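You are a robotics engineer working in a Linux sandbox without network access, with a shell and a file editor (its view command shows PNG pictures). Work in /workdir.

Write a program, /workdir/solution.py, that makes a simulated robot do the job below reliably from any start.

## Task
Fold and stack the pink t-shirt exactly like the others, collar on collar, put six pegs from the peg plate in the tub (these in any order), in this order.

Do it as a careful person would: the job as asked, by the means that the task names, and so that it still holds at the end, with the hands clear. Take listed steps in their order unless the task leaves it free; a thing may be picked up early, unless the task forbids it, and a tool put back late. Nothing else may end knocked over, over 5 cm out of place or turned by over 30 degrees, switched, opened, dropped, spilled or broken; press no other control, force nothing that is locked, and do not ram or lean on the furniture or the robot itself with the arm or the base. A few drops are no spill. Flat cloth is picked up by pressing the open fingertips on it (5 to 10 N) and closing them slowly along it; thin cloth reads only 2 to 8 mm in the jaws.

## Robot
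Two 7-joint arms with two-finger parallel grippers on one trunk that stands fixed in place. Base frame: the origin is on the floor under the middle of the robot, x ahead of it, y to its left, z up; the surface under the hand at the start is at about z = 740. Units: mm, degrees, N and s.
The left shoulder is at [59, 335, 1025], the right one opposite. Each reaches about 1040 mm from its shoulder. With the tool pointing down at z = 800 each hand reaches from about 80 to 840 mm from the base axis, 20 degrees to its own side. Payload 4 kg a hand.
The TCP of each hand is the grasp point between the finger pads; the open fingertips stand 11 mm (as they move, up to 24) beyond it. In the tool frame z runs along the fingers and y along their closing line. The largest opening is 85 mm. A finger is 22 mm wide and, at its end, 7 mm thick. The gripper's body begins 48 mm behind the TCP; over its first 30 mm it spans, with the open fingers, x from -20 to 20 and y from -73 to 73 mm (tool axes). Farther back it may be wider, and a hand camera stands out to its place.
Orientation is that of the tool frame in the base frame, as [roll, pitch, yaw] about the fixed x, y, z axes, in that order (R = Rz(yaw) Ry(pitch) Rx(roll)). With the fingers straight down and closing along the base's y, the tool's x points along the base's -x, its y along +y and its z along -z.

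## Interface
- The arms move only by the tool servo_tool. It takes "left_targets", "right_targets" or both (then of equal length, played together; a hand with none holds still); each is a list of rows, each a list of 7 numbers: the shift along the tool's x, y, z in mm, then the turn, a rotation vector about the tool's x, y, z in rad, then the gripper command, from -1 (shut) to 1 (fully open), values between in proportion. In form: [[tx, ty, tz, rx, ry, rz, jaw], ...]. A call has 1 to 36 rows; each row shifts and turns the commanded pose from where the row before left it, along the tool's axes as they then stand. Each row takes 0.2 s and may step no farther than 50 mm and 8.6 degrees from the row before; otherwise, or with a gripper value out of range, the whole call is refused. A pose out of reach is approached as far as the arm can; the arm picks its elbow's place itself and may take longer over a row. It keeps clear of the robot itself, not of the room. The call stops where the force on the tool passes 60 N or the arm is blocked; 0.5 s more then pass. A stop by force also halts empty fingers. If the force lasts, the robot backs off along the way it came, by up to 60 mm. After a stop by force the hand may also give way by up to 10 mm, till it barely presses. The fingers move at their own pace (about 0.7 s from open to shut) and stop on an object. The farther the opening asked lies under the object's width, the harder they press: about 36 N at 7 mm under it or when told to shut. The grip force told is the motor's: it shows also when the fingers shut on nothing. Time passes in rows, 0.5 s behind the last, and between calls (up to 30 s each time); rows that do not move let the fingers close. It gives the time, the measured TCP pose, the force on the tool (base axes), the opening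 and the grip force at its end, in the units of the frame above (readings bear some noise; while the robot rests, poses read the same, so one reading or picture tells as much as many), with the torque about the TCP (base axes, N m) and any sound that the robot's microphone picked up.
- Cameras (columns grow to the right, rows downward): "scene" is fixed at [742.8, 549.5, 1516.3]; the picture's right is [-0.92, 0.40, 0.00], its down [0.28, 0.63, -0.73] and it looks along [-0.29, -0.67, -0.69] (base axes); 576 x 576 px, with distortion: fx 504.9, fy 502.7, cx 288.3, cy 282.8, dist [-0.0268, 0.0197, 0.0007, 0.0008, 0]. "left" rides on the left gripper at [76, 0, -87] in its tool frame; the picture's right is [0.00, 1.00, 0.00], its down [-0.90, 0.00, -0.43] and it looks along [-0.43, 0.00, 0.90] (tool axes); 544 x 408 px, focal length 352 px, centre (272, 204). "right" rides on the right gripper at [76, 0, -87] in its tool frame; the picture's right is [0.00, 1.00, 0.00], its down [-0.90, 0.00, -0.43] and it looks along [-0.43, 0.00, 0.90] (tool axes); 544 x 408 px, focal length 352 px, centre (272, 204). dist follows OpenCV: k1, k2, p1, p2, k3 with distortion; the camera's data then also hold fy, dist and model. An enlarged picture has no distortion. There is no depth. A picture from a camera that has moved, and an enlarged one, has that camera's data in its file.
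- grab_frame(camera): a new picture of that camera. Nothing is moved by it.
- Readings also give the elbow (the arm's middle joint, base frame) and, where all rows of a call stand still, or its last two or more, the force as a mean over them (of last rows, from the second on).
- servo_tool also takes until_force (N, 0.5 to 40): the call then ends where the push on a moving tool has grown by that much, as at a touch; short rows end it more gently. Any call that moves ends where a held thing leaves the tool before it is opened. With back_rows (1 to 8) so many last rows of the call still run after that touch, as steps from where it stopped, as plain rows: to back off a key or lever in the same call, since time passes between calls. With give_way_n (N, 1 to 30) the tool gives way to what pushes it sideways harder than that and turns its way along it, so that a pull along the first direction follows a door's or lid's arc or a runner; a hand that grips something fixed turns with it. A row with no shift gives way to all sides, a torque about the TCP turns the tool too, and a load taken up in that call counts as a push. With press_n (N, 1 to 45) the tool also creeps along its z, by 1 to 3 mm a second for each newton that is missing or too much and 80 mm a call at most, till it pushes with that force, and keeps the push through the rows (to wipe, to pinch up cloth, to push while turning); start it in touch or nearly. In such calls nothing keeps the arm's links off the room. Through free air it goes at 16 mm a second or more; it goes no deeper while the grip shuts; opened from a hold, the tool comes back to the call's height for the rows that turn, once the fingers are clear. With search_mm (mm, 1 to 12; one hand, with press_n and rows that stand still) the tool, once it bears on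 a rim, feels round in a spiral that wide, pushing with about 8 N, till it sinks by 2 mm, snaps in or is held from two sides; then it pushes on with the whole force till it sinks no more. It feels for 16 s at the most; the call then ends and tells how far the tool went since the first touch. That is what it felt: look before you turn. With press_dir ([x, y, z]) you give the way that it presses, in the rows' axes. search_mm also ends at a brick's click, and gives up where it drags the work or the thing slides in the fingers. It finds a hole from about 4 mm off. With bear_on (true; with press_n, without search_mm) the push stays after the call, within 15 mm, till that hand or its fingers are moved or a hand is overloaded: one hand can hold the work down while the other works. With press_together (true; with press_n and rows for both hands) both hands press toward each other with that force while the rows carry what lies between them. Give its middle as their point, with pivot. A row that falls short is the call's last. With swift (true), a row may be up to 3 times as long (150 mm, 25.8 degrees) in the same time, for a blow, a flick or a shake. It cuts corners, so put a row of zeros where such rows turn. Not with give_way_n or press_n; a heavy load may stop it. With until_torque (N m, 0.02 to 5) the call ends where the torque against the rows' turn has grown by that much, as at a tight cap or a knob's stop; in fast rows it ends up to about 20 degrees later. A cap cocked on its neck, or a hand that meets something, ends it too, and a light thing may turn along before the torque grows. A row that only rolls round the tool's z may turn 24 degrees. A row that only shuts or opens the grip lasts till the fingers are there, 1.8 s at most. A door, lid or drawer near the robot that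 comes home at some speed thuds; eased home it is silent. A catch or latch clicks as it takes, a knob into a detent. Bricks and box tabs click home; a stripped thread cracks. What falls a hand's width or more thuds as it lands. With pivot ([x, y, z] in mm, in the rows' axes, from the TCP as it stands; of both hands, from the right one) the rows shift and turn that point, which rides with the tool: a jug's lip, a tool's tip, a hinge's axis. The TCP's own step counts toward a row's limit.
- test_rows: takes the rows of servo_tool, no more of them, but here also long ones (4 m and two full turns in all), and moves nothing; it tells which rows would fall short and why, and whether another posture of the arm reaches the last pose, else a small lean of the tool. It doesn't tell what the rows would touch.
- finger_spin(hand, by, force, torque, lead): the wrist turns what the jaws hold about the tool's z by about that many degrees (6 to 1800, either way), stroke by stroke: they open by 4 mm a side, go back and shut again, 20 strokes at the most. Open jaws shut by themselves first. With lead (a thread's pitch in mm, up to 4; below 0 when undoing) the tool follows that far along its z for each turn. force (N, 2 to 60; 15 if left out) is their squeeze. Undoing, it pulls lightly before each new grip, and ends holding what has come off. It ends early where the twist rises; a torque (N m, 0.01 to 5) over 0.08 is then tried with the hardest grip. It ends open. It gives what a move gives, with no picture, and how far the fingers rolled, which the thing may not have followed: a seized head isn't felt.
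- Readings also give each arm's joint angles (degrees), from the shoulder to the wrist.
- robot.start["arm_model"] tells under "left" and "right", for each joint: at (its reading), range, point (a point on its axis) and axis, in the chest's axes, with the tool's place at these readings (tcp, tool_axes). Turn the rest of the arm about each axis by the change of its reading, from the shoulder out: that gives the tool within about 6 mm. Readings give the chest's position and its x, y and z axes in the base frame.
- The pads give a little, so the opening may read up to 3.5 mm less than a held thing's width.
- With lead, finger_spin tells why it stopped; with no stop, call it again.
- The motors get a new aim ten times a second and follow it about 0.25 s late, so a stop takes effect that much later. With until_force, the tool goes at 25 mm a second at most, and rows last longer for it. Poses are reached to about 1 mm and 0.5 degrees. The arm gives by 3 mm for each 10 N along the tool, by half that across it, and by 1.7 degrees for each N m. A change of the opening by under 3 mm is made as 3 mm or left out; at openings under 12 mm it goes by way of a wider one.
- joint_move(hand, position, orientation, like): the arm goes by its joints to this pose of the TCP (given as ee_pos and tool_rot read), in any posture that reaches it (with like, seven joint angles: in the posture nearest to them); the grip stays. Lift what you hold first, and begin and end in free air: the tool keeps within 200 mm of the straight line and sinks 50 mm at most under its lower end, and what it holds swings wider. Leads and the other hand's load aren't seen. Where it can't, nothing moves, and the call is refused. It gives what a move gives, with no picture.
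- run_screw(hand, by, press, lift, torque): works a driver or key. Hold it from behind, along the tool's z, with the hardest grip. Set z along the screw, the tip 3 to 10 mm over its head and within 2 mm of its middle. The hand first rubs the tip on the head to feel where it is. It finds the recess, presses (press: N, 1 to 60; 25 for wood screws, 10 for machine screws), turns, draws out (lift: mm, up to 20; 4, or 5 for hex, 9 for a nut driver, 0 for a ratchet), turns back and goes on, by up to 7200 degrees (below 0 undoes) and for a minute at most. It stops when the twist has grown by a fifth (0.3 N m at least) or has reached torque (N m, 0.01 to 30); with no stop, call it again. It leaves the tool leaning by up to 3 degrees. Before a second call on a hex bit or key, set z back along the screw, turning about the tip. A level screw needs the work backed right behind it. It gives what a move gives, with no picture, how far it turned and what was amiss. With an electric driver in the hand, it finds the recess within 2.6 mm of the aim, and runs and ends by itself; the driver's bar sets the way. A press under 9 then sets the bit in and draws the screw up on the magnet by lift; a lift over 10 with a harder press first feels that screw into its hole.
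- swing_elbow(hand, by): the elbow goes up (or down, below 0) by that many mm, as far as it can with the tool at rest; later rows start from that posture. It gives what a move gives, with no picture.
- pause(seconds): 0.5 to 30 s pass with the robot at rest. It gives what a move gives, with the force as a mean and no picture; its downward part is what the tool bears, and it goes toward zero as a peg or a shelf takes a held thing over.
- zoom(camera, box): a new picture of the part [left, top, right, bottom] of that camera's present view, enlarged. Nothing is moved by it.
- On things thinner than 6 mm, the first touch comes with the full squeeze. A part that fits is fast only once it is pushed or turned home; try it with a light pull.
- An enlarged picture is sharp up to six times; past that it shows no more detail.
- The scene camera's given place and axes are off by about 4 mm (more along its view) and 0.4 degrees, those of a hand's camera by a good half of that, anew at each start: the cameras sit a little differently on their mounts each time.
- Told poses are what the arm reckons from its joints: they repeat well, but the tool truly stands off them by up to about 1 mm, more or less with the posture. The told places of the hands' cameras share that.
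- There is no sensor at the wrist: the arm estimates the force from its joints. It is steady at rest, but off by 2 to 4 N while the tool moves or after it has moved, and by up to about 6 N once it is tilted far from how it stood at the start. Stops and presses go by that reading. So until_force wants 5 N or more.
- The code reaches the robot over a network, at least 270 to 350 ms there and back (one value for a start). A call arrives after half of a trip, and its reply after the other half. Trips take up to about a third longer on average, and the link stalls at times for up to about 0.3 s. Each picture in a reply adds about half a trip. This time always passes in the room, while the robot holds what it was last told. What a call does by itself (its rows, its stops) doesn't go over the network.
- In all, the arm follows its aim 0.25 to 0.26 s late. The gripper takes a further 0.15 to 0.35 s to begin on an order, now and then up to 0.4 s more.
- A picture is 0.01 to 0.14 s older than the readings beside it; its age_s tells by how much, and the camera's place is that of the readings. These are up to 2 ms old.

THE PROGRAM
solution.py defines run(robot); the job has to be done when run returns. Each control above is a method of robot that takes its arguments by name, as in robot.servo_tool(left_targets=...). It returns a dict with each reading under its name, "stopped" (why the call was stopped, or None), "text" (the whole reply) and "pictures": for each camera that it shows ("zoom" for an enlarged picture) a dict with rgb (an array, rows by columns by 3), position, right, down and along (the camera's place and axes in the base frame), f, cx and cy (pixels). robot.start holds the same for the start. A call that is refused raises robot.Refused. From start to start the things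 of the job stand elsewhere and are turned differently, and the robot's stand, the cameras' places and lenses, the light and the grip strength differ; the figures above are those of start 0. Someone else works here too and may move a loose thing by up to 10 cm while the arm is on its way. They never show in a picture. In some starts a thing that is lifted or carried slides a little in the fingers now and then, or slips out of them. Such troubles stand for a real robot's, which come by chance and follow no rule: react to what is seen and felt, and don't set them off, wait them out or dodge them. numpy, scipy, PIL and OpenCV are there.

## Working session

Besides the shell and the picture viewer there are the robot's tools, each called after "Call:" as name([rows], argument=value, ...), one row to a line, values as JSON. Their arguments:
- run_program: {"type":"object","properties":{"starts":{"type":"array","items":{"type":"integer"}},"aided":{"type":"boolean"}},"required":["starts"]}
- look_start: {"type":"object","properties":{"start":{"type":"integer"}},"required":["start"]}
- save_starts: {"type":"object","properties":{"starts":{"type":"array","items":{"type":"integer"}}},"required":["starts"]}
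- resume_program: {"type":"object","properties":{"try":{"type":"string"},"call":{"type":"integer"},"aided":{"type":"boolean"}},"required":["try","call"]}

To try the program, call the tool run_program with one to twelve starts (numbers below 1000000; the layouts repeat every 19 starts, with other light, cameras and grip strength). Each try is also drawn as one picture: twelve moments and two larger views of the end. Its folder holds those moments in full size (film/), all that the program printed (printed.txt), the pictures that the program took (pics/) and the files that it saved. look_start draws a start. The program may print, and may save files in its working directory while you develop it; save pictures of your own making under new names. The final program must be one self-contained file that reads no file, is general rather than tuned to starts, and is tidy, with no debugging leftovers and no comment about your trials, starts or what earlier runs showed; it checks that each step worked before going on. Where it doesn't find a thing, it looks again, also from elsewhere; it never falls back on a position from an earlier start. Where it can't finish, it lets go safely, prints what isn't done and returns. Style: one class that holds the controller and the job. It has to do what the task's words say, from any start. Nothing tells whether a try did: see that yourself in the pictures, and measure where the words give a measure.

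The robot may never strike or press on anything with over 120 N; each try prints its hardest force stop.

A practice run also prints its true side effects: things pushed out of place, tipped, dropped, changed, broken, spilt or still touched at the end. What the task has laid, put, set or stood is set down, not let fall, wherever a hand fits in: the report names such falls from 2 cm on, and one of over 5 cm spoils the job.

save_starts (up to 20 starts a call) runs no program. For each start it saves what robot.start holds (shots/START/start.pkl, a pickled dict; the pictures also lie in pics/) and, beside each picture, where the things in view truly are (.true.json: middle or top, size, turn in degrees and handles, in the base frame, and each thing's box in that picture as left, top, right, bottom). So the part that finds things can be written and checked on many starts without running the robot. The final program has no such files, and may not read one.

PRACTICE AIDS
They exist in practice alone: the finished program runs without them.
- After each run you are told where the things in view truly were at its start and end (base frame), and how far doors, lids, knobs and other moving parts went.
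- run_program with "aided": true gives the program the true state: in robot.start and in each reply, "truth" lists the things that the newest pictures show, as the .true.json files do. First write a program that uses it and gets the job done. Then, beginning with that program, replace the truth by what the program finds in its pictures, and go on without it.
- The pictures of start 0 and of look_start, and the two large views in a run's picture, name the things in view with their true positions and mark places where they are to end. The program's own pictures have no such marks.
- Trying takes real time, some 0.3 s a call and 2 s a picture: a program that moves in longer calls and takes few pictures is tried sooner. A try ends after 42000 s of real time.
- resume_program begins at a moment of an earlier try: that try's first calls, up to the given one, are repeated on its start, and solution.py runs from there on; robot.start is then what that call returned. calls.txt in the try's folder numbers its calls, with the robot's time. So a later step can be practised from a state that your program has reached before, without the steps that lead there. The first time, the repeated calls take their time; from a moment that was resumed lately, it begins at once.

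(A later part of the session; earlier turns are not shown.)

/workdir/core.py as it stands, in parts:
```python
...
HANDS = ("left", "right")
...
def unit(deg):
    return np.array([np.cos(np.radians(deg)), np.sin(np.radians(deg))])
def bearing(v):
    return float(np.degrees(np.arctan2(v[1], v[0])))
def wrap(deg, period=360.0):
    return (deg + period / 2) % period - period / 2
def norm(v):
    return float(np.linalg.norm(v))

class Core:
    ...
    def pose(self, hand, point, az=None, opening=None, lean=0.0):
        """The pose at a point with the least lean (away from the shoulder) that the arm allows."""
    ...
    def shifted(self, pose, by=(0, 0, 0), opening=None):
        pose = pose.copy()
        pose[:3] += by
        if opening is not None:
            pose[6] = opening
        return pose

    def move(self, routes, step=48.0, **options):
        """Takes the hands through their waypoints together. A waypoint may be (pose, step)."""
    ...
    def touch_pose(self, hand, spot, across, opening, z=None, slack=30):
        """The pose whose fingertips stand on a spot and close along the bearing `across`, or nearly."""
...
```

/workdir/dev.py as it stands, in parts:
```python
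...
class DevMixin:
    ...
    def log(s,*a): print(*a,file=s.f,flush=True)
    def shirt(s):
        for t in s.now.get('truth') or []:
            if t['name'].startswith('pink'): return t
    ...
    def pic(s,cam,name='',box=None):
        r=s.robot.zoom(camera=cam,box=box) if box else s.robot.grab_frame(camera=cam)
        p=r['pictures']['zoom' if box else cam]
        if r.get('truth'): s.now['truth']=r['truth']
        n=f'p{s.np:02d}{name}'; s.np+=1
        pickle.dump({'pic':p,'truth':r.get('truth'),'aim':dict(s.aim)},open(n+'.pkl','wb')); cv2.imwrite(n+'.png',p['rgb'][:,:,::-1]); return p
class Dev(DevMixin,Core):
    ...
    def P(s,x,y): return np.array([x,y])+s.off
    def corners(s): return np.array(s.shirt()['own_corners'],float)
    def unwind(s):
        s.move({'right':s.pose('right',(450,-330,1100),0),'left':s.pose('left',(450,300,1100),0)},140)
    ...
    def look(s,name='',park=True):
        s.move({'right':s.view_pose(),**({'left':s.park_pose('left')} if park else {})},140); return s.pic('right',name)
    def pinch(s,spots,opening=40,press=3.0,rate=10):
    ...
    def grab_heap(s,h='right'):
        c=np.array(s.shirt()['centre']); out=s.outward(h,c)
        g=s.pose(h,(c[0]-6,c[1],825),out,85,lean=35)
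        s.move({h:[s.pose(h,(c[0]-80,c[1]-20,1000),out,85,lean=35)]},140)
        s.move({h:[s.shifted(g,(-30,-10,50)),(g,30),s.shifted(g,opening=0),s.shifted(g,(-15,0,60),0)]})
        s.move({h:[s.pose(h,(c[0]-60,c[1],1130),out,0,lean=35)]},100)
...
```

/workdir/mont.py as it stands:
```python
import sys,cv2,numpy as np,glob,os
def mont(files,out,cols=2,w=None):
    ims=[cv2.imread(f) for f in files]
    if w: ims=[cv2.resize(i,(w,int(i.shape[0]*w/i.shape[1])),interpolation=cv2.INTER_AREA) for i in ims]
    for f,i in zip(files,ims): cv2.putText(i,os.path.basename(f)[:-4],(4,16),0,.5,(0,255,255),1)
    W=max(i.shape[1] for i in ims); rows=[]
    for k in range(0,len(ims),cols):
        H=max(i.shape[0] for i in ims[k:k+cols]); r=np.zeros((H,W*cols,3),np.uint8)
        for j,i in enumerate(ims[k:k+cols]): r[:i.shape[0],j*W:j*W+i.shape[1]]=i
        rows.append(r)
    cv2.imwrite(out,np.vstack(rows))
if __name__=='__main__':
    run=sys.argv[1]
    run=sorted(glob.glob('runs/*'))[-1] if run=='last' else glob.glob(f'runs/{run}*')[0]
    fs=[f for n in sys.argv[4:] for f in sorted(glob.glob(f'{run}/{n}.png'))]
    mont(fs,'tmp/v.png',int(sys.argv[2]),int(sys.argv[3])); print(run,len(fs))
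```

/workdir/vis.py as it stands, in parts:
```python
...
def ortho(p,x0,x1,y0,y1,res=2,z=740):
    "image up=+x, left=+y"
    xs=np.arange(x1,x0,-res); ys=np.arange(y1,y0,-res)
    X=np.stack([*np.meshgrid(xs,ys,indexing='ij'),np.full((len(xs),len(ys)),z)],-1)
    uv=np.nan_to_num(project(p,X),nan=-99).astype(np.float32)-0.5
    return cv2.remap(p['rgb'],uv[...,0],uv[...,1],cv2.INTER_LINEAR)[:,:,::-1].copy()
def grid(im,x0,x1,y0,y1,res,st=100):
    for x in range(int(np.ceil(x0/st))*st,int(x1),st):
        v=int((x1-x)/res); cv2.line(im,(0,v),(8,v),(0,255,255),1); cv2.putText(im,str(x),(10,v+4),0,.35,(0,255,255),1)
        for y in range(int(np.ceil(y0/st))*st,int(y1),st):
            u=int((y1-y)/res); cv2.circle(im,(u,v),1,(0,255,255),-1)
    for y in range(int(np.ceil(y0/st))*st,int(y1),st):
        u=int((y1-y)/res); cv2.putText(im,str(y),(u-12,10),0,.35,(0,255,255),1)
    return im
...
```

Call:
run_program(starts=[0,19,38,57], aided=true)

```text
start 0: the program ran to its end; ended at 59 s after 24 calls; force stops 0; side effects: none; picture: runs/006_start0/film.png
truly, at the start (base frame, mm): pink t-shirt middle [868.0, -22.0, 772.0], its own corners (two of the hem, then the upper outer ends) [[947.0, -19.0, 741.0], [875.0, -26.0, 741.0], [820.0, 77.0, 741.0], [922.0, -100.0, 741.0]], the middle of its top edge [784.0, 2.0, 745.0], 20% lying open; peg middle [449.0, 68.0, 752.0], turned -159.0 degrees; tub top [640.0, 22.0, 744.0], turned -6.0 degrees; peg middle [443.0, 107.0, 752.0], turned 18.0 degrees; peg middle [497.0, -36.0, 752.0], turned 21.0 degrees; peg middle [476.0, -3.0, 752.0], turned -161.0 degrees; peg middle [470.0, 36.0, 752.0], turned 25.0 degrees; peg middle [422.0, 139.0, 752.0], turned -156.0 degrees; grooved post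 middle [600.0, 315.0, 829.0], turned -90.0 degrees; grooved post middle [600.0, 365.0, 829.0], turned -90.0 degrees; corner knob middle [520.0, 310.0, 752.0], turned -90.0 degrees; grooved post middle [600.0, 415.0, 829.0], turned -90.0 degrees; peg plate middle [460.0, 52.0, 745.0], turned -159.0 degrees; corner knob middle [520.0, 365.0, 752.0], turned -90.0 degrees; top frame middle [400.0, 320.0, 745.0], turned -90.0 degrees; tub middle [640.0, 22.0, 778.0], turned -6.0 degrees
truly, at the end (base frame, mm): pink t-shirt middle [423.0, -359.0, 743.0], its own corners (two of the hem, then the upper outer ends) [[607.0, -159.0, 752.0], [668.0, -444.0, 748.0], [375.0, -613.0, 745.0], [260.0, -164.0, 729.0]], the middle of its top edge [263.0, -420.0, 709.0], 90% lying open; peg middle [449.0, 68.0, 752.0], turned -159.0 degrees; tub top [640.0, 22.0, 744.0], turned -6.0 degrees; peg middle [443.0, 107.0, 752.0], turned 18.0 degrees; peg middle [497.0, -36.0, 752.0], turned 21.0 degrees; peg middle [476.0, -3.0, 752.0], turned -161.0 degrees; peg middle [470.0, 36.0, 752.0], turned 25.0 degrees; peg middle [422.0, 139.0, 752.0], turned -156.0 degrees; grooved post middle [600.0, 315.0, 829.0], turned -90.0 degrees; grooved post middle [600.0, 365.0, 829.0], turned -90.0 degrees; grooved post middle [600.0, 415.0, 829.0], turned -90.0 degrees; top frame middle [400.0, 320.0, 745.0], turned -90.0 degrees; corner knob middle [520.0, 310.0, 752.0], turned -90.0 degrees; corner knob middle [520.0, 365.0, 752.0], turned -90.0 degrees; corner knob middle [520.0, 420.0, 752.0], turned -90.0 degrees

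start 19: the program ran to its end; ended at 61 s after 24 calls; force stops 0; side effects: none; picture: runs/006_start19/film.png
truly, at the start (base frame, mm): pink t-shirt middle [868.0, -22.0, 772.0], its own corners (two of the hem, then the upper outer ends) [[947.0, -19.0, 741.0], [875.0, -26.0, 741.0], [820.0, 78.0, 741.0], [922.0, -100.0, 741.0]], the middle of its top edge [784.0, 2.0, 745.0], 20% lying open; peg middle [449.0, 68.0, 752.0], turned -159.0 degrees; tub top [640.0, 22.0, 744.0], turned -6.0 degrees; peg middle [443.0, 107.0, 752.0], turned 18.0 degrees; peg middle [497.0, -35.0, 752.0], turned 21.0 degrees; peg middle [476.0, -3.0, 752.0], turned -161.0 degrees; peg middle [470.0, 36.0, 752.0], turned 25.0 degrees; peg middle [422.0, 140.0, 752.0], turned -156.0 degrees; grooved post middle [600.0, 315.0, 829.0], turned -90.0 degrees; grooved post middle [600.0, 365.0, 829.0], turned -90.0 degrees; top frame middle [400.0, 320.0, 745.0], turned -90.0 degrees; corner knob middle [520.0, 310.0, 752.0], turned -90.0 degrees; tub middle [640.0, 22.0, 778.0], turned -6.0 degrees; peg plate middle [460.0, 52.0, 745.0], turned -159.0 degrees; grooved post middle [600.0, 415.0, 829.0], turned -90.0 degrees; corner knob middle [520.0, 365.0, 752.0], turned -90.0 degrees
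truly, at the end (base frame, mm): pink t-shirt middle [401.0, -334.0, 743.0], its own corners (two of the hem, then the upper outer ends) [[625.0, -486.0, 742.0], [619.0, -173.0, 751.0], [291.0, -100.0, 743.0], [281.0, -566.0, 747.0]], the middle of its top edge [274.0, -331.0, 691.0], 87% lying open; peg middle [449.0, 68.0, 752.0], turned -159.0 degrees; tub top [640.0, 22.0, 744.0], turned -6.0 degrees; peg middle [443.0, 107.0, 752.0], turned 18.0 degrees; peg middle [497.0, -35.0, 752.0], turned 21.0 degrees; peg middle [476.0, -3.0, 752.0], turned -161.0 degrees; peg middle [470.0, 36.0, 752.0], turned 25.0 degrees; peg middle [422.0, 140.0, 752.0], turned -156.0 degrees; grooved post middle [600.0, 315.0, 829.0], turned -90.0 degrees; grooved post middle [600.0, 365.0, 829.0], turned -90.0 degrees; grooved post middle [600.0, 415.0, 829.0], turned -90.0 degrees; top frame middle [400.0, 320.0, 745.0], turned -90.0 degrees; corner knob middle [520.0, 310.0, 752.0], turned -90.0 degrees; corner knob middle [520.0, 365.0, 752.0], turned -90.0 degrees; corner knob middle [520.0, 420.0, 752.0], turned -90.0 degrees

start 38: the program ran to its end; ended at 62 s after 24 calls; force stops 0; side effects: none; picture: runs/006_start38/film.png
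truly, at the start (base frame, mm): pink t-shirt middle [868.0, -22.0, 772.0], its own corners (two of the hem, then the upper outer ends) [[947.0, -19.0, 741.0], [875.0, -26.0, 741.0], [820.0, 78.0, 741.0], [922.0, -100.0, 741.0]], the middle of its top edge [784.0, 2.0, 745.0], 20% lying open; peg middle [449.0, 68.0, 752.0], turned -159.0 degrees; peg middle [443.0, 107.0, 752.0], turned 18.0 degrees; peg middle [497.0, -35.0, 752.0], turned 21.0 degrees; peg middle [476.0, -3.0, 752.0], turned -161.0 degrees; peg middle [470.0, 36.0, 752.0], turned 25.0 degrees; peg middle [422.0, 140.0, 752.0], turned -156.0 degrees; grooved post middle [600.0, 315.0, 829.0], turned -90.0 degrees; grooved post middle [600.0, 365.0, 829.0], turned -90.0 degrees; grooved post middle [600.0, 415.0, 829.0], turned -90.0 degrees; corner knob middle [520.0, 310.0, 752.0], turned -90.0 degrees; corner knob middle [520.0, 365.0, 752.0], turned -90.0 degrees; top frame middle [400.0, 320.0, 745.0], turned -90.0 degrees; corner knob middle [520.0, 420.0, 752.0], turned -90.0 degrees; tub middle [640.0, 22.0, 778.0], turned -6.0 degrees; peg plate middle [460.0, 52.0, 745.0], turned -159.0 degrees
truly, at the end (base frame, mm): pink t-shirt middle [419.0, -323.0, 743.0], its own corners (two of the hem, then the upper outer ends) [[640.0, -164.0, 742.0], [639.0, -488.0, 749.0], [309.0, -555.0, 761.0], [301.0, -94.0, 758.0]], the middle of its top edge [256.0, -315.0, 702.0], 91% lying open; peg middle [449.0, 68.0, 752.0], turned -159.0 degrees; tub top [640.0, 22.0, 744.0], turned -6.0 degrees; peg middle [443.0, 107.0, 752.0], turned 18.0 degrees; peg middle [497.0, -35.0, 752.0], turned 21.0 degrees; peg middle [476.0, -3.0, 752.0], turned -161.0 degrees; peg middle [470.0, 36.0, 752.0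], turned 25.0 degrees; peg middle [422.0, 140.0, 752.0], turned -156.0 degrees; grooved post middle [600.0, 315.0, 829.0], turned -90.0 degrees; grooved post middle [600.0, 365.0, 829.0], turned -90.0 degrees; grooved post middle [600.0, 415.0, 829.0], turned -90.0 degrees; top frame middle [400.0, 320.0, 745.0], turned -90.0 degrees; corner knob middle [520.0, 310.0, 752.0], turned -90.0 degrees; corner knob middle [520.0, 365.0, 752.0], turned -90.0 degrees; corner knob middle [520.0, 420.0, 752.0], turned -90.0 degrees

start 57: the program ran to its end; ended at 77 s after 30 calls; force stops 0; side effects: none; picture: runs/006_start57/film.png
truly, at the start (base frame, mm): pink t-shirt middle [868.0, -22.0, 772.0], its own corners (two of the hem, then the upper outer ends) [[947.0, -19.0, 741.0], [875.0, -26.0, 741.0], [820.0, 78.0, 741.0], [922.0, -100.0, 741.0]], the middle of its top edge [784.0, 2.0, 745.0], 20% lying open; peg middle [449.0, 68.0, 752.0], turned -159.0 degrees; tub top [640.0, 22.0, 744.0], turned -6.0 degrees; peg middle [443.0, 107.0, 752.0], turned 18.0 degrees; peg middle [497.0, -35.0, 752.0], turned 21.0 degrees; peg middle [476.0, -3.0, 752.0], turned -161.0 degrees; peg middle [470.0, 36.0, 752.0], turned 25.0 degrees; peg middle [422.0, 140.0, 752.0], turned -156.0 degrees; grooved post middle [600.0, 315.0, 829.0], turned -90.0 degrees; grooved post middle [600.0, 365.0, 829.0], turned -90.0 degrees; corner knob middle [520.0, 310.0, 752.0], turned -90.0 degrees; grooved post middle [600.0, 415.0, 829.0], turned -90.0 degrees; corner knob middle [520.0, 365.0, 752.0], turned -90.0 degrees; top frame middle [400.0, 320.0, 745.0], turned -90.0 degrees; corner knob middle [520.0, 420.0, 752.0], turned -90.0 degrees; peg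 plate middle [460.0, 52.0, 745.0], turned -159.0 degrees
truly, at the end (base frame, mm): pink t-shirt middle [417.0, -324.0, 749.0], its own corners (two of the hem, then the upper outer ends) [[490.0, -359.0, 742.0], [297.0, -547.0, 742.0], [614.0, -440.0, 747.0], [300.0, -123.0, 745.0]], the middle of its top edge [513.0, -198.0, 742.0], 58% lying open; peg middle [449.0, 68.0, 752.0], turned -159.0 degrees; tub top [640.0, 22.0, 744.0], turned -6.0 degrees; peg middle [443.0, 107.0, 752.0], turned 18.0 degrees; peg middle [497.0, -35.0, 752.0], turned 21.0 degrees; peg middle [476.0, -3.0, 752.0], turned -161.0 degrees; peg middle [470.0, 36.0, 752.0], turned 25.0 degrees; peg middle [422.0, 140.0, 752.0], turned -156.0 degrees; grooved post middle [600.0, 315.0, 829.0], turned -90.0 degrees; grooved post middle [600.0, 365.0, 829.0], turned -90.0 degrees; grooved post middle [600.0, 415.0, 829.0], turned -90.0 degrees; top frame middle [400.0, 320.0, 745.0], turned -90.0 degrees; corner knob middle [520.0, 310.0, 752.0], turned -90.0 degrees; corner knob middle [520.0, 365.0, 752.0], turned -90.0 degrees; corner knob middle [520.0, 420.0, 752.0], turned -90.0 degrees
```

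```bash
cd /workdir; cat runs/006_start0/log.txt; python3 mont.py 006_start0 3 480 'p[0-9]*'
```

```text
    5 t   3.2          |l 451 300 1099 F 0 -2 1 o85.0 |r 450 -331 1100 F -1 0 -1 o85.0 |C 947 -19 741, 875 -26 741, 820 77 741, 922 -100 741, 784 2 745 open0.2 
    8 t   4.9 heap     |l 449 300 1100 F 0 0 1 o85.0 |r 788 -42 1003 F 0 -1 0 o85.0 |C 947 -19 741, 875 -26 741, 820 77 741, 922 -100 741, 784 2 745 open0.2 
  181 t  12.9 heap     |l 450 300 1100 F -2 -1 1 o85.0 |r 847 -22 886 F 0 0 -2 o6.2 |C 943 -12 742, 884 -11 758, 820 77 741, 922 -100 741, 784 2 745 open0.19 
  217 t  14.4 heap     |l 450 300 1100 F -1 -1 0 o85.0 |r 808 -22 1130 F 0 1 -2 o6.2 |C 881 26 958, 842 10 1005, 731 -64 872, 890 -12 864, 815 -9 888 open0.12 
  266 t  16.9 lay      |l 450 300 1100 F 0 -2 0 o85.0 |r 419 -335 1100 F 0 0 -1 o5.9 |C 364 -322 909, 391 -334 970, 377 -462 874, 356 -303 819, 398 -395 860 open0.11 
  319 t  19.7 lay      |l 450 300 1100 F -1 -1 0 o85.0 |r 681 -336 811 F -2 0 -2 o5.9 |C 522 -295 776, 589 -339 762, 504 -470 744, 455 -243 741, 494 -385 764 open0.33 
  361 t  22.0 lay      |l 450 300 1100 F 0 -1 0 o85.0 |r 680 -335 900 F -1 0 -2 o60.8 |C 521 -294 774, 590 -339 763, 505 -470 744, 456 -241 741, 495 -386 763 open0.37 
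  373 t  25.4 lay      |l 430 261 1150 F 1 1 -2 o85.0 |r 456 -335 1310 F -1 0 -1 o85.0 |C 521 -294 774, 590 -339 763, 505 -470 744, 456 -241 741, 495 -386 763 open0.37 
  382 t  29.3 pinch    |l 460 -259 833 F 0 -1 -1 o39.8 |r 503 -452 834 F -2 1 0 o40.6 |C 521 -294 774, 590 -339 763, 505 -470 744, 456 -241 741, 495 -386 763 open0.37 
  524 t  37.8 pinch    |l 463 -261 767 F 2 -1 6 o2.3 |r 506 -453 768 F 1 0 11 o3.1 |C 510 -296 774, 578 -342 763, 496 -474 741, 458 -244 744, 482 -390 754 open0.36 
  592 t  41.9 lift     |l 525 -145 1229 F 0 -3 -2 o2.3 |r 525 -525 1231 F -1 0 -1 o2.3 |C 553 -184 870, 527 -437 820, 546 -582 1098, 528 -135 1203, 500 -395 1212 open0.16 
  632 t  44.7 stretch  |l 523 -126 1230 F 0 -5 0 o2.3 |r 526 -544 1231 F -1 4 -1 o2.3 |C 551 -184 881, 565 -421 835, 554 -589 1094, 527 -117 1203, 509 -399 1226 open0.16 stopped in row 4 (right hand): the force on the tool changed by as much as was asked; the commanded pose now lies on the row's line, as far along as t
span 402.2
  666 t  47.1 lay2     |l 724 -132 1220 F 1 -4 -2 o2.3 |r 724 -540 1220 F -1 1 1 o2.3 |C 803 -180 878, 820 -423 832, 770 -584 1089, 736 -126 1195, 709 -400 1213 open0.26 
  730 t  51.7 lay2     |l 306 -130 790 F 0 -3 -1 o2.3 |r 303 -538 789 F 0 3 -1 o2.3 |C 618 -162 751, 666 -444 749, 378 -608 747, 301 -112 768, 294 -391 794 open0.85 
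  766 t  54.7 lay2     |l 307 -131 879 F 0 0 0 o60.5 |r 304 -539 880 F 0 0 0 o60.5 |C 607 -159 752, 668 -444 748, 375 -613 745, 260 -164 729, 263 -420 709 open0.9 
  772 t  57.5 lay2     |l 429 262 1153 F 0 0 1 o85.0 |r 456 -335 1308 F -1 0 -1 o85.0 |C 607 -159 752, 668 -444 748, 375 -613 745, 260 -164 729, 263 -420 709 open0.9 
runs/006_start0 8
```

View /workdir/tmp/v.png

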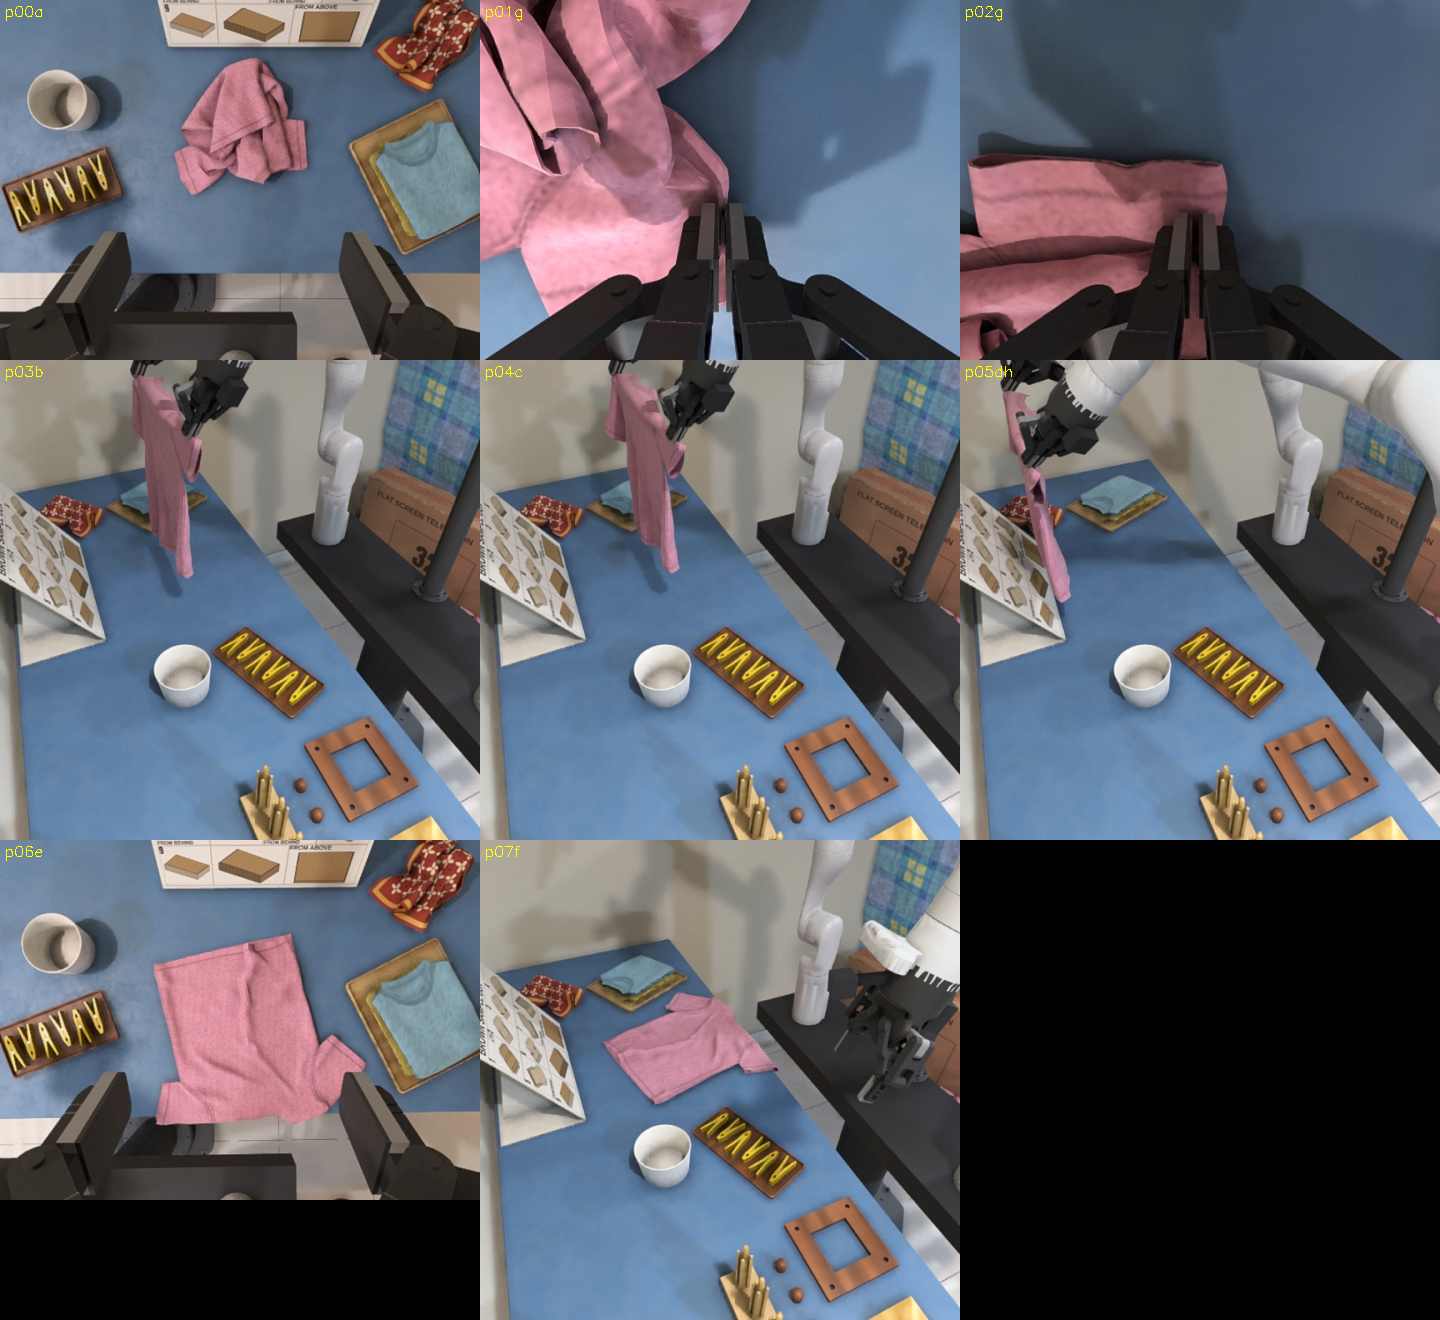

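```bash
cd /workdir; python3 -c "
from mont import *
fs=['runs/006_start19/p00a.png','runs/006_start19/p06e.png','runs/006_start19/p04c.png','runs/006_start38/p00a.png','runs/006_start38/p06e.png','runs/006_start38/p04c.png']+sorted(glob.glob('runs/006_start57/p*b.png'))+glob.glob('runs/006_start57/p0*e.png')
mont(fs,'tmp/v.png',3,480)"; grep -E 'pinch|stretch|span|lowest|hang' runs/006_start57/log.txt | cut -c1-210;  grep -E 'pinch|stretch|span' runs/006_start{19,38}/log.txt -h | cut -c1-210
```

```text
  245 t  16.6 hang0    |l 430 259 1150 F 1 0 0 o85.1 |r 399 -200 1100 F 1 0 0 o5.9 |C 423 -171 901, 399 -185 965, 302 -230 863, 423 -189 812, 378 -216 852 open0.11 
lowest 3 280.0
  311 t  20.1 hang0    |l 431 260 1150 F 1 0 0 o85.1 |r 480 -346 894 F 0 -1 0 o5.9 |C 483 -248 759, 471 -304 775, 302 -310 745, 473 -201 741, 388 -262 746 open0.22 
  374 t  23.4 pinch    |l 482 -216 831 F 1 0 0 o40.9 |r 480 -346 894 F 0 -2 -1 o5.9 |C 483 -248 759, 471 -304 775, 302 -310 745, 473 -201 741, 388 -262 746 open0.22 
  478 t  27.9 pinch    |l 481 -219 767 F -2 0 10 o4.3 |r 480 -346 894 F 0 -2 0 o5.9 |C 482 -250 753, 472 -305 773, 302 -310 745, 470 -202 741, 388 -263 747 open0.21 
  563 t  31.8 pinch    |l 482 -219 767 F 0 0 11 o4.3 |r 480 -347 1014 F -1 -2 0 o85.1 |C 481 -252 756, 487 -322 766, 301 -308 745, 470 -202 741, 387 -263 752 open0.33 
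  609 t  34.1 pinch    |l 482 -216 820 F 0 0 -1 o4.3 |r 430 -599 1149 F 1 0 -1 o85.1 |C 478 -254 791, 485 -319 769, 300 -308 745, 470 -199 794, 385 -267 748 open0.32 
  712 t  39.6 hang1    |l 627 -476 1351 F 2 -2 0 o4.3 |r 430 -600 1149 F 0 -1 0 o85.1 |C 571 -498 1107, 676 -534 934, 589 -546 944, 644 -501 1334, 647 -458 1162 open0.12  left hand out of reach, a:row 7 (row 7:
lowest 1 466.0
  820 t  46.6 hang1    |l 465 -281 997 F 1 0 -1 o4.3 |r 430 -600 1149 F 0 0 1 o85.1 |C 440 -419 741, 677 -503 743, 567 -520 741, 458 -270 965, 462 -304 764 open0.28 
  879 t  50.6 pinch    |l 465 -281 997 F 1 0 0 o4.3 |r 667 -489 834 F 0 0 0 o40.3 |C 440 -419 741, 677 -503 743, 567 -520 741, 458 -270 965, 462 -304 764 open0.28 
  939 t  54.9 pinch    |l 465 -281 997 F 1 0 -1 o4.3 |r 667 -490 766 F 0 -2 6 o3.2 |C 440 -419 741, 680 -502 744, 567 -520 741, 458 -270 965, 462 -304 764 open0.27 
 1047 t  61.6 stretch  |l 465 -185 1010 F 1 -3 -1 o4.3 |r 666 -584 793 F -1 1 1 o3.2 |C 484 -385 757, 678 -595 767, 532 -496 741, 458 -174 979, 511 -246 782 open0.25 stopped in row 11 (left hand): the force on 
span 384.79999999999995
  374 t  29.8 pinch    |l 480 -246 835 F -1 -1 0 o40.3 |r 437 -398 833 F 0 0 0 o40.3 |C 559 -386 742, 588 -344 742, 471 -228 748, 427 -414 746, 503 -292 743 open0.32 
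  558 t  38.4 pinch    |l 482 -247 769 F 0 1 8 o6.3 |r 440 -400 766 F 1 -2 10 o2.6 |C 559 -386 742, 586 -344 742, 468 -225 744, 434 -409 753, 505 -299 743 open0.3 
  716 t  45.6 stretch  |l 524 -113 1232 F 1 -3 0 o5.3 |r 527 -555 1232 F 0 5 -3 o2.6 |C 550 -461 899, 549 -162 906, 520 -100 1198, 527 -568 1218, 515 -298 1183 open0.17 stopped in row 5 (right hand): the force 
span 426.9
  336 t  28.7 pinch    |l 450 -244 832 F -2 1 1 o40.0 |r 502 -438 832 F 1 0 1 o40.0 |C 524 -288 758, 591 -339 759, 505 -456 749, 445 -227 743, 497 -399 766 open0.38 
  510 t  37.6 pinch    |l 450 -245 766 F -1 2 8 o2.7 |r 504 -438 766 F 0 0 11 o3.2 |C 521 -288 759, 587 -339 758, 501 -439 741, 449 -246 740, 507 -417 744 open0.38 
  657 t  46.2 stretch  |l 522 -88 1230 F -2 -4 1 o2.4 |r 525 -582 1230 F 3 2 2 o3.6 |C 562 -176 903, 574 -487 900, 534 -588 1207, 530 -98 1207, 516 -332 1170 open0.17 stopped in row 7 (left hand): the force on 
span 479.7
```

View /workdir/tmp/v.png

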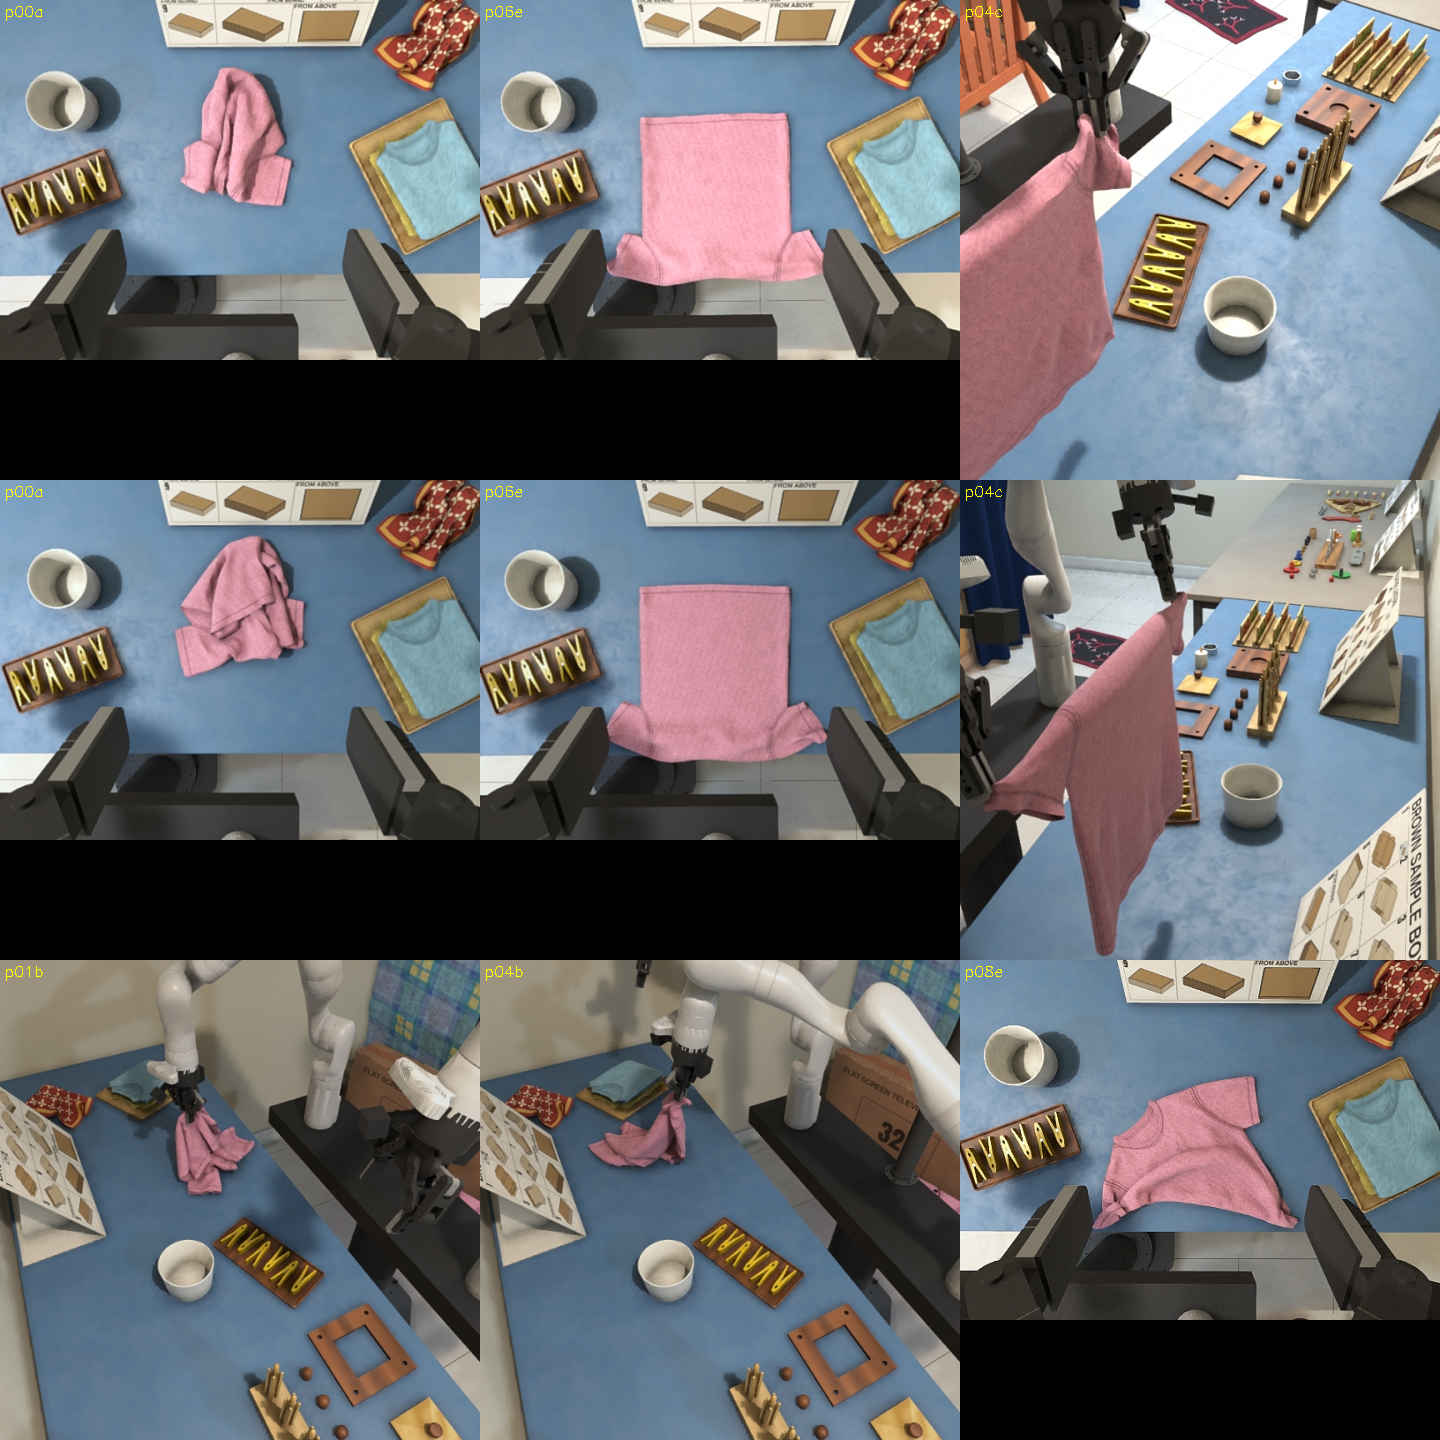

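```bash
cd /workdir
python3 -c "
from vis import *
ims=[]
B=(230,720,-640,-50)
for f in ['006_start57/p08e','006_start0/p06e']:
    p=pickle.load(open(f'runs/{f}.pkl','rb'))['pic']
    ims.append(grid(ortho(p,*B,0.8,744),*B,0.8,50))
cv2.imwrite('tmp/o.png',np.hstack(ims))
"
```

```text
(no output)
```

View /workdir/tmp/o.png

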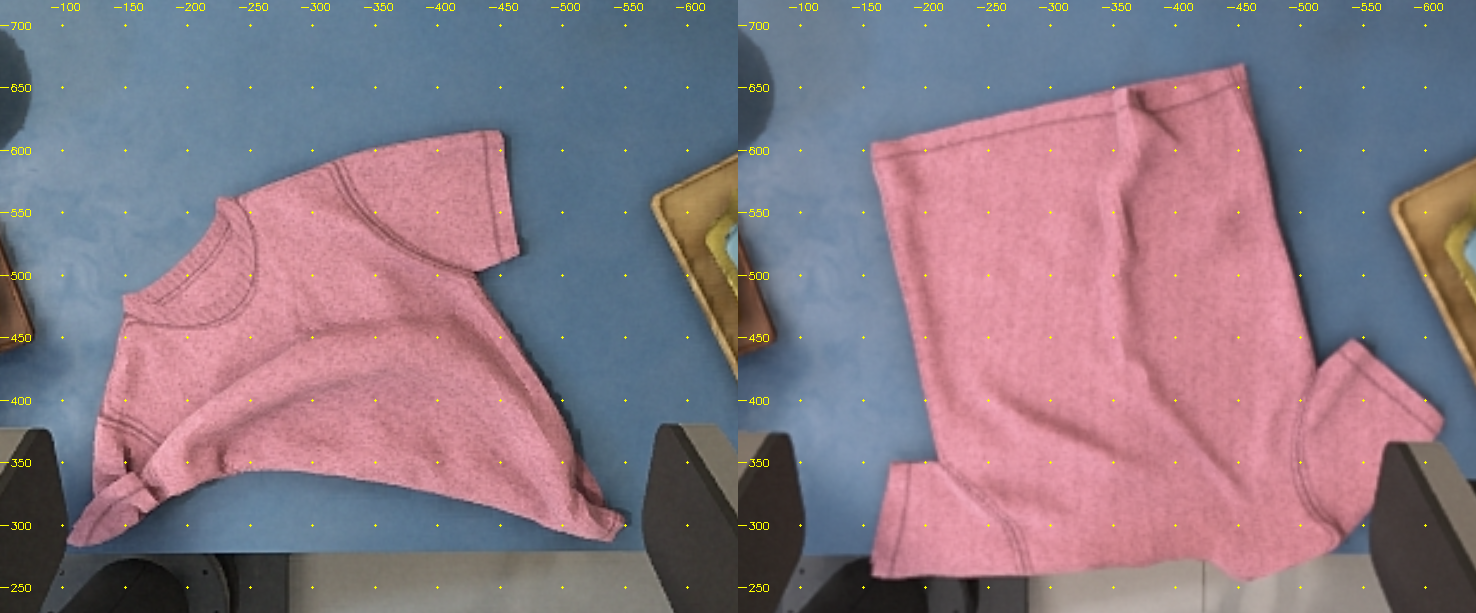

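```bash
cd /workdir
cat > exp1.py <<'EOF'
from dev import *
SG={'left':1,'right':-1}
def release(d,hs,op=45,drift=None):
    d.move({h:[d.shifted(d.aim[h],opening=op),d.shifted(d.aim[h],(*(drift[h] if drift else (0,0)),12),op),d.shifted(d.aim[h],(*(drift[h] if drift else (0,0)),60),op)] for h in hs})
def two_lay(d,span,length,xend,azs=None):
    c=d.c
    def both(x,z,ln=45):
        return {h:d.pose(h,(x,c[1]+SG[h]*span/2,z),azs[h] if azs else None,0,lean=ln) for h in HANDS}
    x0=min(xend+length+10,d.P(735,0)[0])
    pts=[both(x0-60,760+length+40,30),both(x0,760+length),both(x0-40,740+length-50),both(xend+length*.5,740+length*.42,25),both(xend+40,800,0),both(xend,772,0)]
    d.move({h:[d.shifted(d.aim[h],(0,0,50)),pts[0][h]] for h in HANDS})
    d.move({h:[p[h] for p in pts[1:]] for h in HANDS},45)
def to_flat(d,az=-90):
    d.unwind(); d.tag='heap'; d.grab_heap(); d.tag='lay'
    d.move({'right':[d.pose('right',(*d.P(420,-335),1100),az,0)]},100)
    d.move({'right':[d.pose('right',(*d.P(420,-335),1010),az,0),d.pose('right',(*d.P(560,-335),900),az,0),d.pose('right',(*d.P(700,-335),810),az,0)]})
    release(d,['right'],70); d.look('a')
    C=d.corners(); cen=np.array(d.shirt()['neck'][:2]); S=sorted(C[2:],key=lambda p:-p[1]); sp={}
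    for h,p in zip(HANDS,S):
        u=p[:2]-cen; u/=norm(u); sp[h]=(p[:2]-u*15,bearing(u))
    d.tag='pinch'; d.pinch(sp,rate=20); d.tag='lift'
    d.move({h:[d.shifted(d.aim[h],(0,0,60)),d.pose(h,(d.c[0],d.c[1]+SG[h]*200,1150),None,0,lean=30)] for h in HANDS})
    d.move({h:d.shifted(d.aim[h],(0,SG[h]*80,0)) for h in HANDS},10,until_force=5)
    span=d.aim['left'][1]-d.aim['right'][1]-15; d.log('span',span)
    d.tag='lay2'; two_lay(d,span,340,d.P(300,0)[0]); release(d,HANDS); d.look('b')
def hem_flip(d,closing,turn):
    C=d.corners(); S=sorted(C[:2],key=lambda p:-p[1]); e=(S[0]-S[1])[:2]; w=norm(e); e/=w; f=np.array([e[1],-e[0]]); sp={}
    for h,p in zip(HANDS,S):
        sp[h]=(p[:2]-f*14-SG[h]*e*14,bearing(f)+SG[h]*closing)
    d.tag='pinchhem'; d.pinch(sp,rate=20); d.tag='lay3'
    azs={h:d.aim[h][3]-SG[h]*turn for h in HANDS}; d.log(azs)
    two_lay(d,max(w,322)-26,430,d.P(305,0)[0],azs); release(d,HANDS,drift={h:(-15,0) for h in HANDS}); d.look('c')
class Frame:
    "u to the robot's left, v from the collar toward the hem (hem near)"
    def __init__(s,d):
        C=d.corners(); S=sorted(C[:2],key=lambda p:-p[1]); hem=(S[0]+S[1])[:2]/2; n=np.array(d.shirt()['neck'][:2])
        s.dv=(hem-n)/norm(hem-n); s.du=np.array([s.dv[1],-s.dv[0]]); s.o=hem-439*s.dv
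    def at(s,u,v): return s.o+u*s.du+v*s.dv
    def uv(s,p): return np.array([(p[:2]-s.o)@s.du,(p[:2]-s.o)@s.dv])
def arc(d,moves,zend=772,n=6,step=35):
    R={}
    for h,(b,H) in moves.items():
        a=d.aim[h].copy(); R[h]=[]
        for k in range(1,n+1):
            t=np.pi*k/n; w=(1-np.cos(t))/2; w=(w+k/n)/2
            R[h].append(d.pose(h,(*(a[:2]+(b-a[:2])*w),a[2]+(zend-a[2])*k/n+H*np.sin(t)),None,0,lean=norm(a[4:6])*(1-k/n)*.7))
    d.move(R,step)
def fold(d,F,sg,grips,line=90):
    "grips: hand->((u,v),closing,target|None)"
    d.tag='fpinch'; d.pinch({h:(F.at(*g[0]),g[1]) for h,g in grips.items()},rate=20); d.tag='fold'
    M={}
    for h,g in grips.items():
        t=g[2] if g[2] is not None else (sg*2*line-g[0][0],g[0][1])
        M[h]=(F.at(*t),0.38*norm(np.array(t)-g[0]))
    arc(d,M); release(d,list(grips),drift={h:-sg*F.du*15 for h in grips})
def side_pts(d,F,sg):
    C=[F.uv(p) for p in d.corners()]
    return max(C[:2],key=lambda p:sg*p[0]),max(C[2:],key=lambda p:sg*p[0])
def transfer(d,edge,axis,depth=15,op=50,pile=(487,-738),pa=28):
    "edge: middle of the fold edge; axis: unit vector from the fold edge toward the collar"
    d.tag='tpinch'; T=d.touch_pose('right',edge+axis*depth,bearing(axis),op); d.pinch({'right':(edge+axis*depth,bearing(axis))},op,rate=15)
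    d.pic('right','g'); a=d.aim['right'].copy(); turn=wrap(pa-bearing(axis))
    az=a[3]+turn
    if abs(az+45)>150: az-=360*np.sign(az+45)
    d.log('az',a[3],az); u=unit(pa); near=np.array(pile)-u*(114-depth); d.tag='carry'
    d.move({'right':[d.pose('right',(*(a[:2]+axis*30),a[2]+80)),d.pose('right',(*(a[:2]+axis*120),1080))]})
    d.move({'right':[d.pose('right',(*(near+u*190),1080),az)]},60); d.pic('scene','t')
    d.move({'right':[d.pose('right',(*(near+u*190),1020),az),d.pose('right',(*(near+u*130),940),az),d.pose('right',(*(near+u*50),860),az),d.pose('right',(*near,822),az)]},30)
    release(d,['right'],op,drift={'right':-u*10})
    d.move({'right':np.array([pile[0]-60,pile[1],1060,0,25,0,85.])},140); d.pic('right','z'); d.pic('scene','z')
EOF
cat > solution.py <<'EOF'
import sys
sys.path.insert(0,'/workdir')
from exp1 import *
@guard
def run(d):
    k=d.start//19
    to_flat(d); hem_flip(d,*[(45,45),(45,0),(0,0),(90,0),(45,90),(45,45)][k])
    F=Frame(d); ac=bearing(F.du)
    for sg in (1,-1):
        hem,sl=side_pts(d,F,sg); H=(hem+[-sg*10,-18],ac,None); S=(sl+[-sg*20,8],ac,None)
        if k in (0,4,5):
            if k==5: S=(np.array([sg*210.,160]),ac-sg*35,None)
            fold(d,F,sg,{'left':H,'right':S})
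        elif k==1:
            fold(d,F,sg,{'right':S}); d.look('m'); hem,sl=side_pts(d,F,sg); fold(d,F,sg,{'right':(hem+[-np.sign(hem[0]-sg*90)*10,-18],ac,(sg*28,421))})
        elif k==2:
            fold(d,F,sg,{'right':H}); d.look('m'); hem,sl=side_pts(d,F,sg); fold(d,F,sg,{'right':(sl+[-sg*20,8],ac,(-sg*52,132))})
        elif k==3:
            fold(d,F,sg,{'right':(np.array([sg*185.,190]),ac,None)})
        d.look('d')
    ax=bearing(F.dv); d.tag='hpinch'
    if k in (0,5):
        d.pinch({h:(F.at(SG[h]*72,32),ax+SG[h]*30) for h in HANDS},rate=20); d.tag='half'
        arc(d,{h:(F.at(SG[h]*72,415),150) for h in HANDS},778,8); release(d,HANDS,drift={h:F.dv*15 for h in HANDS})
    else:
        v,op=((25,40),(40,70))[k%2]
        d.pinch({'right':(F.at(0,v),ax)},op,rate=20); d.tag='half'
        arc(d,{'right':(F.at(0,445-v),150)},778,8); release(d,['right'],op,drift={'right':F.dv*15})
    d.look('e'); d.pic('scene','e')
    transfer(d,F.at(0,215),F.dv)
EOF
```

```text
(no output)
```

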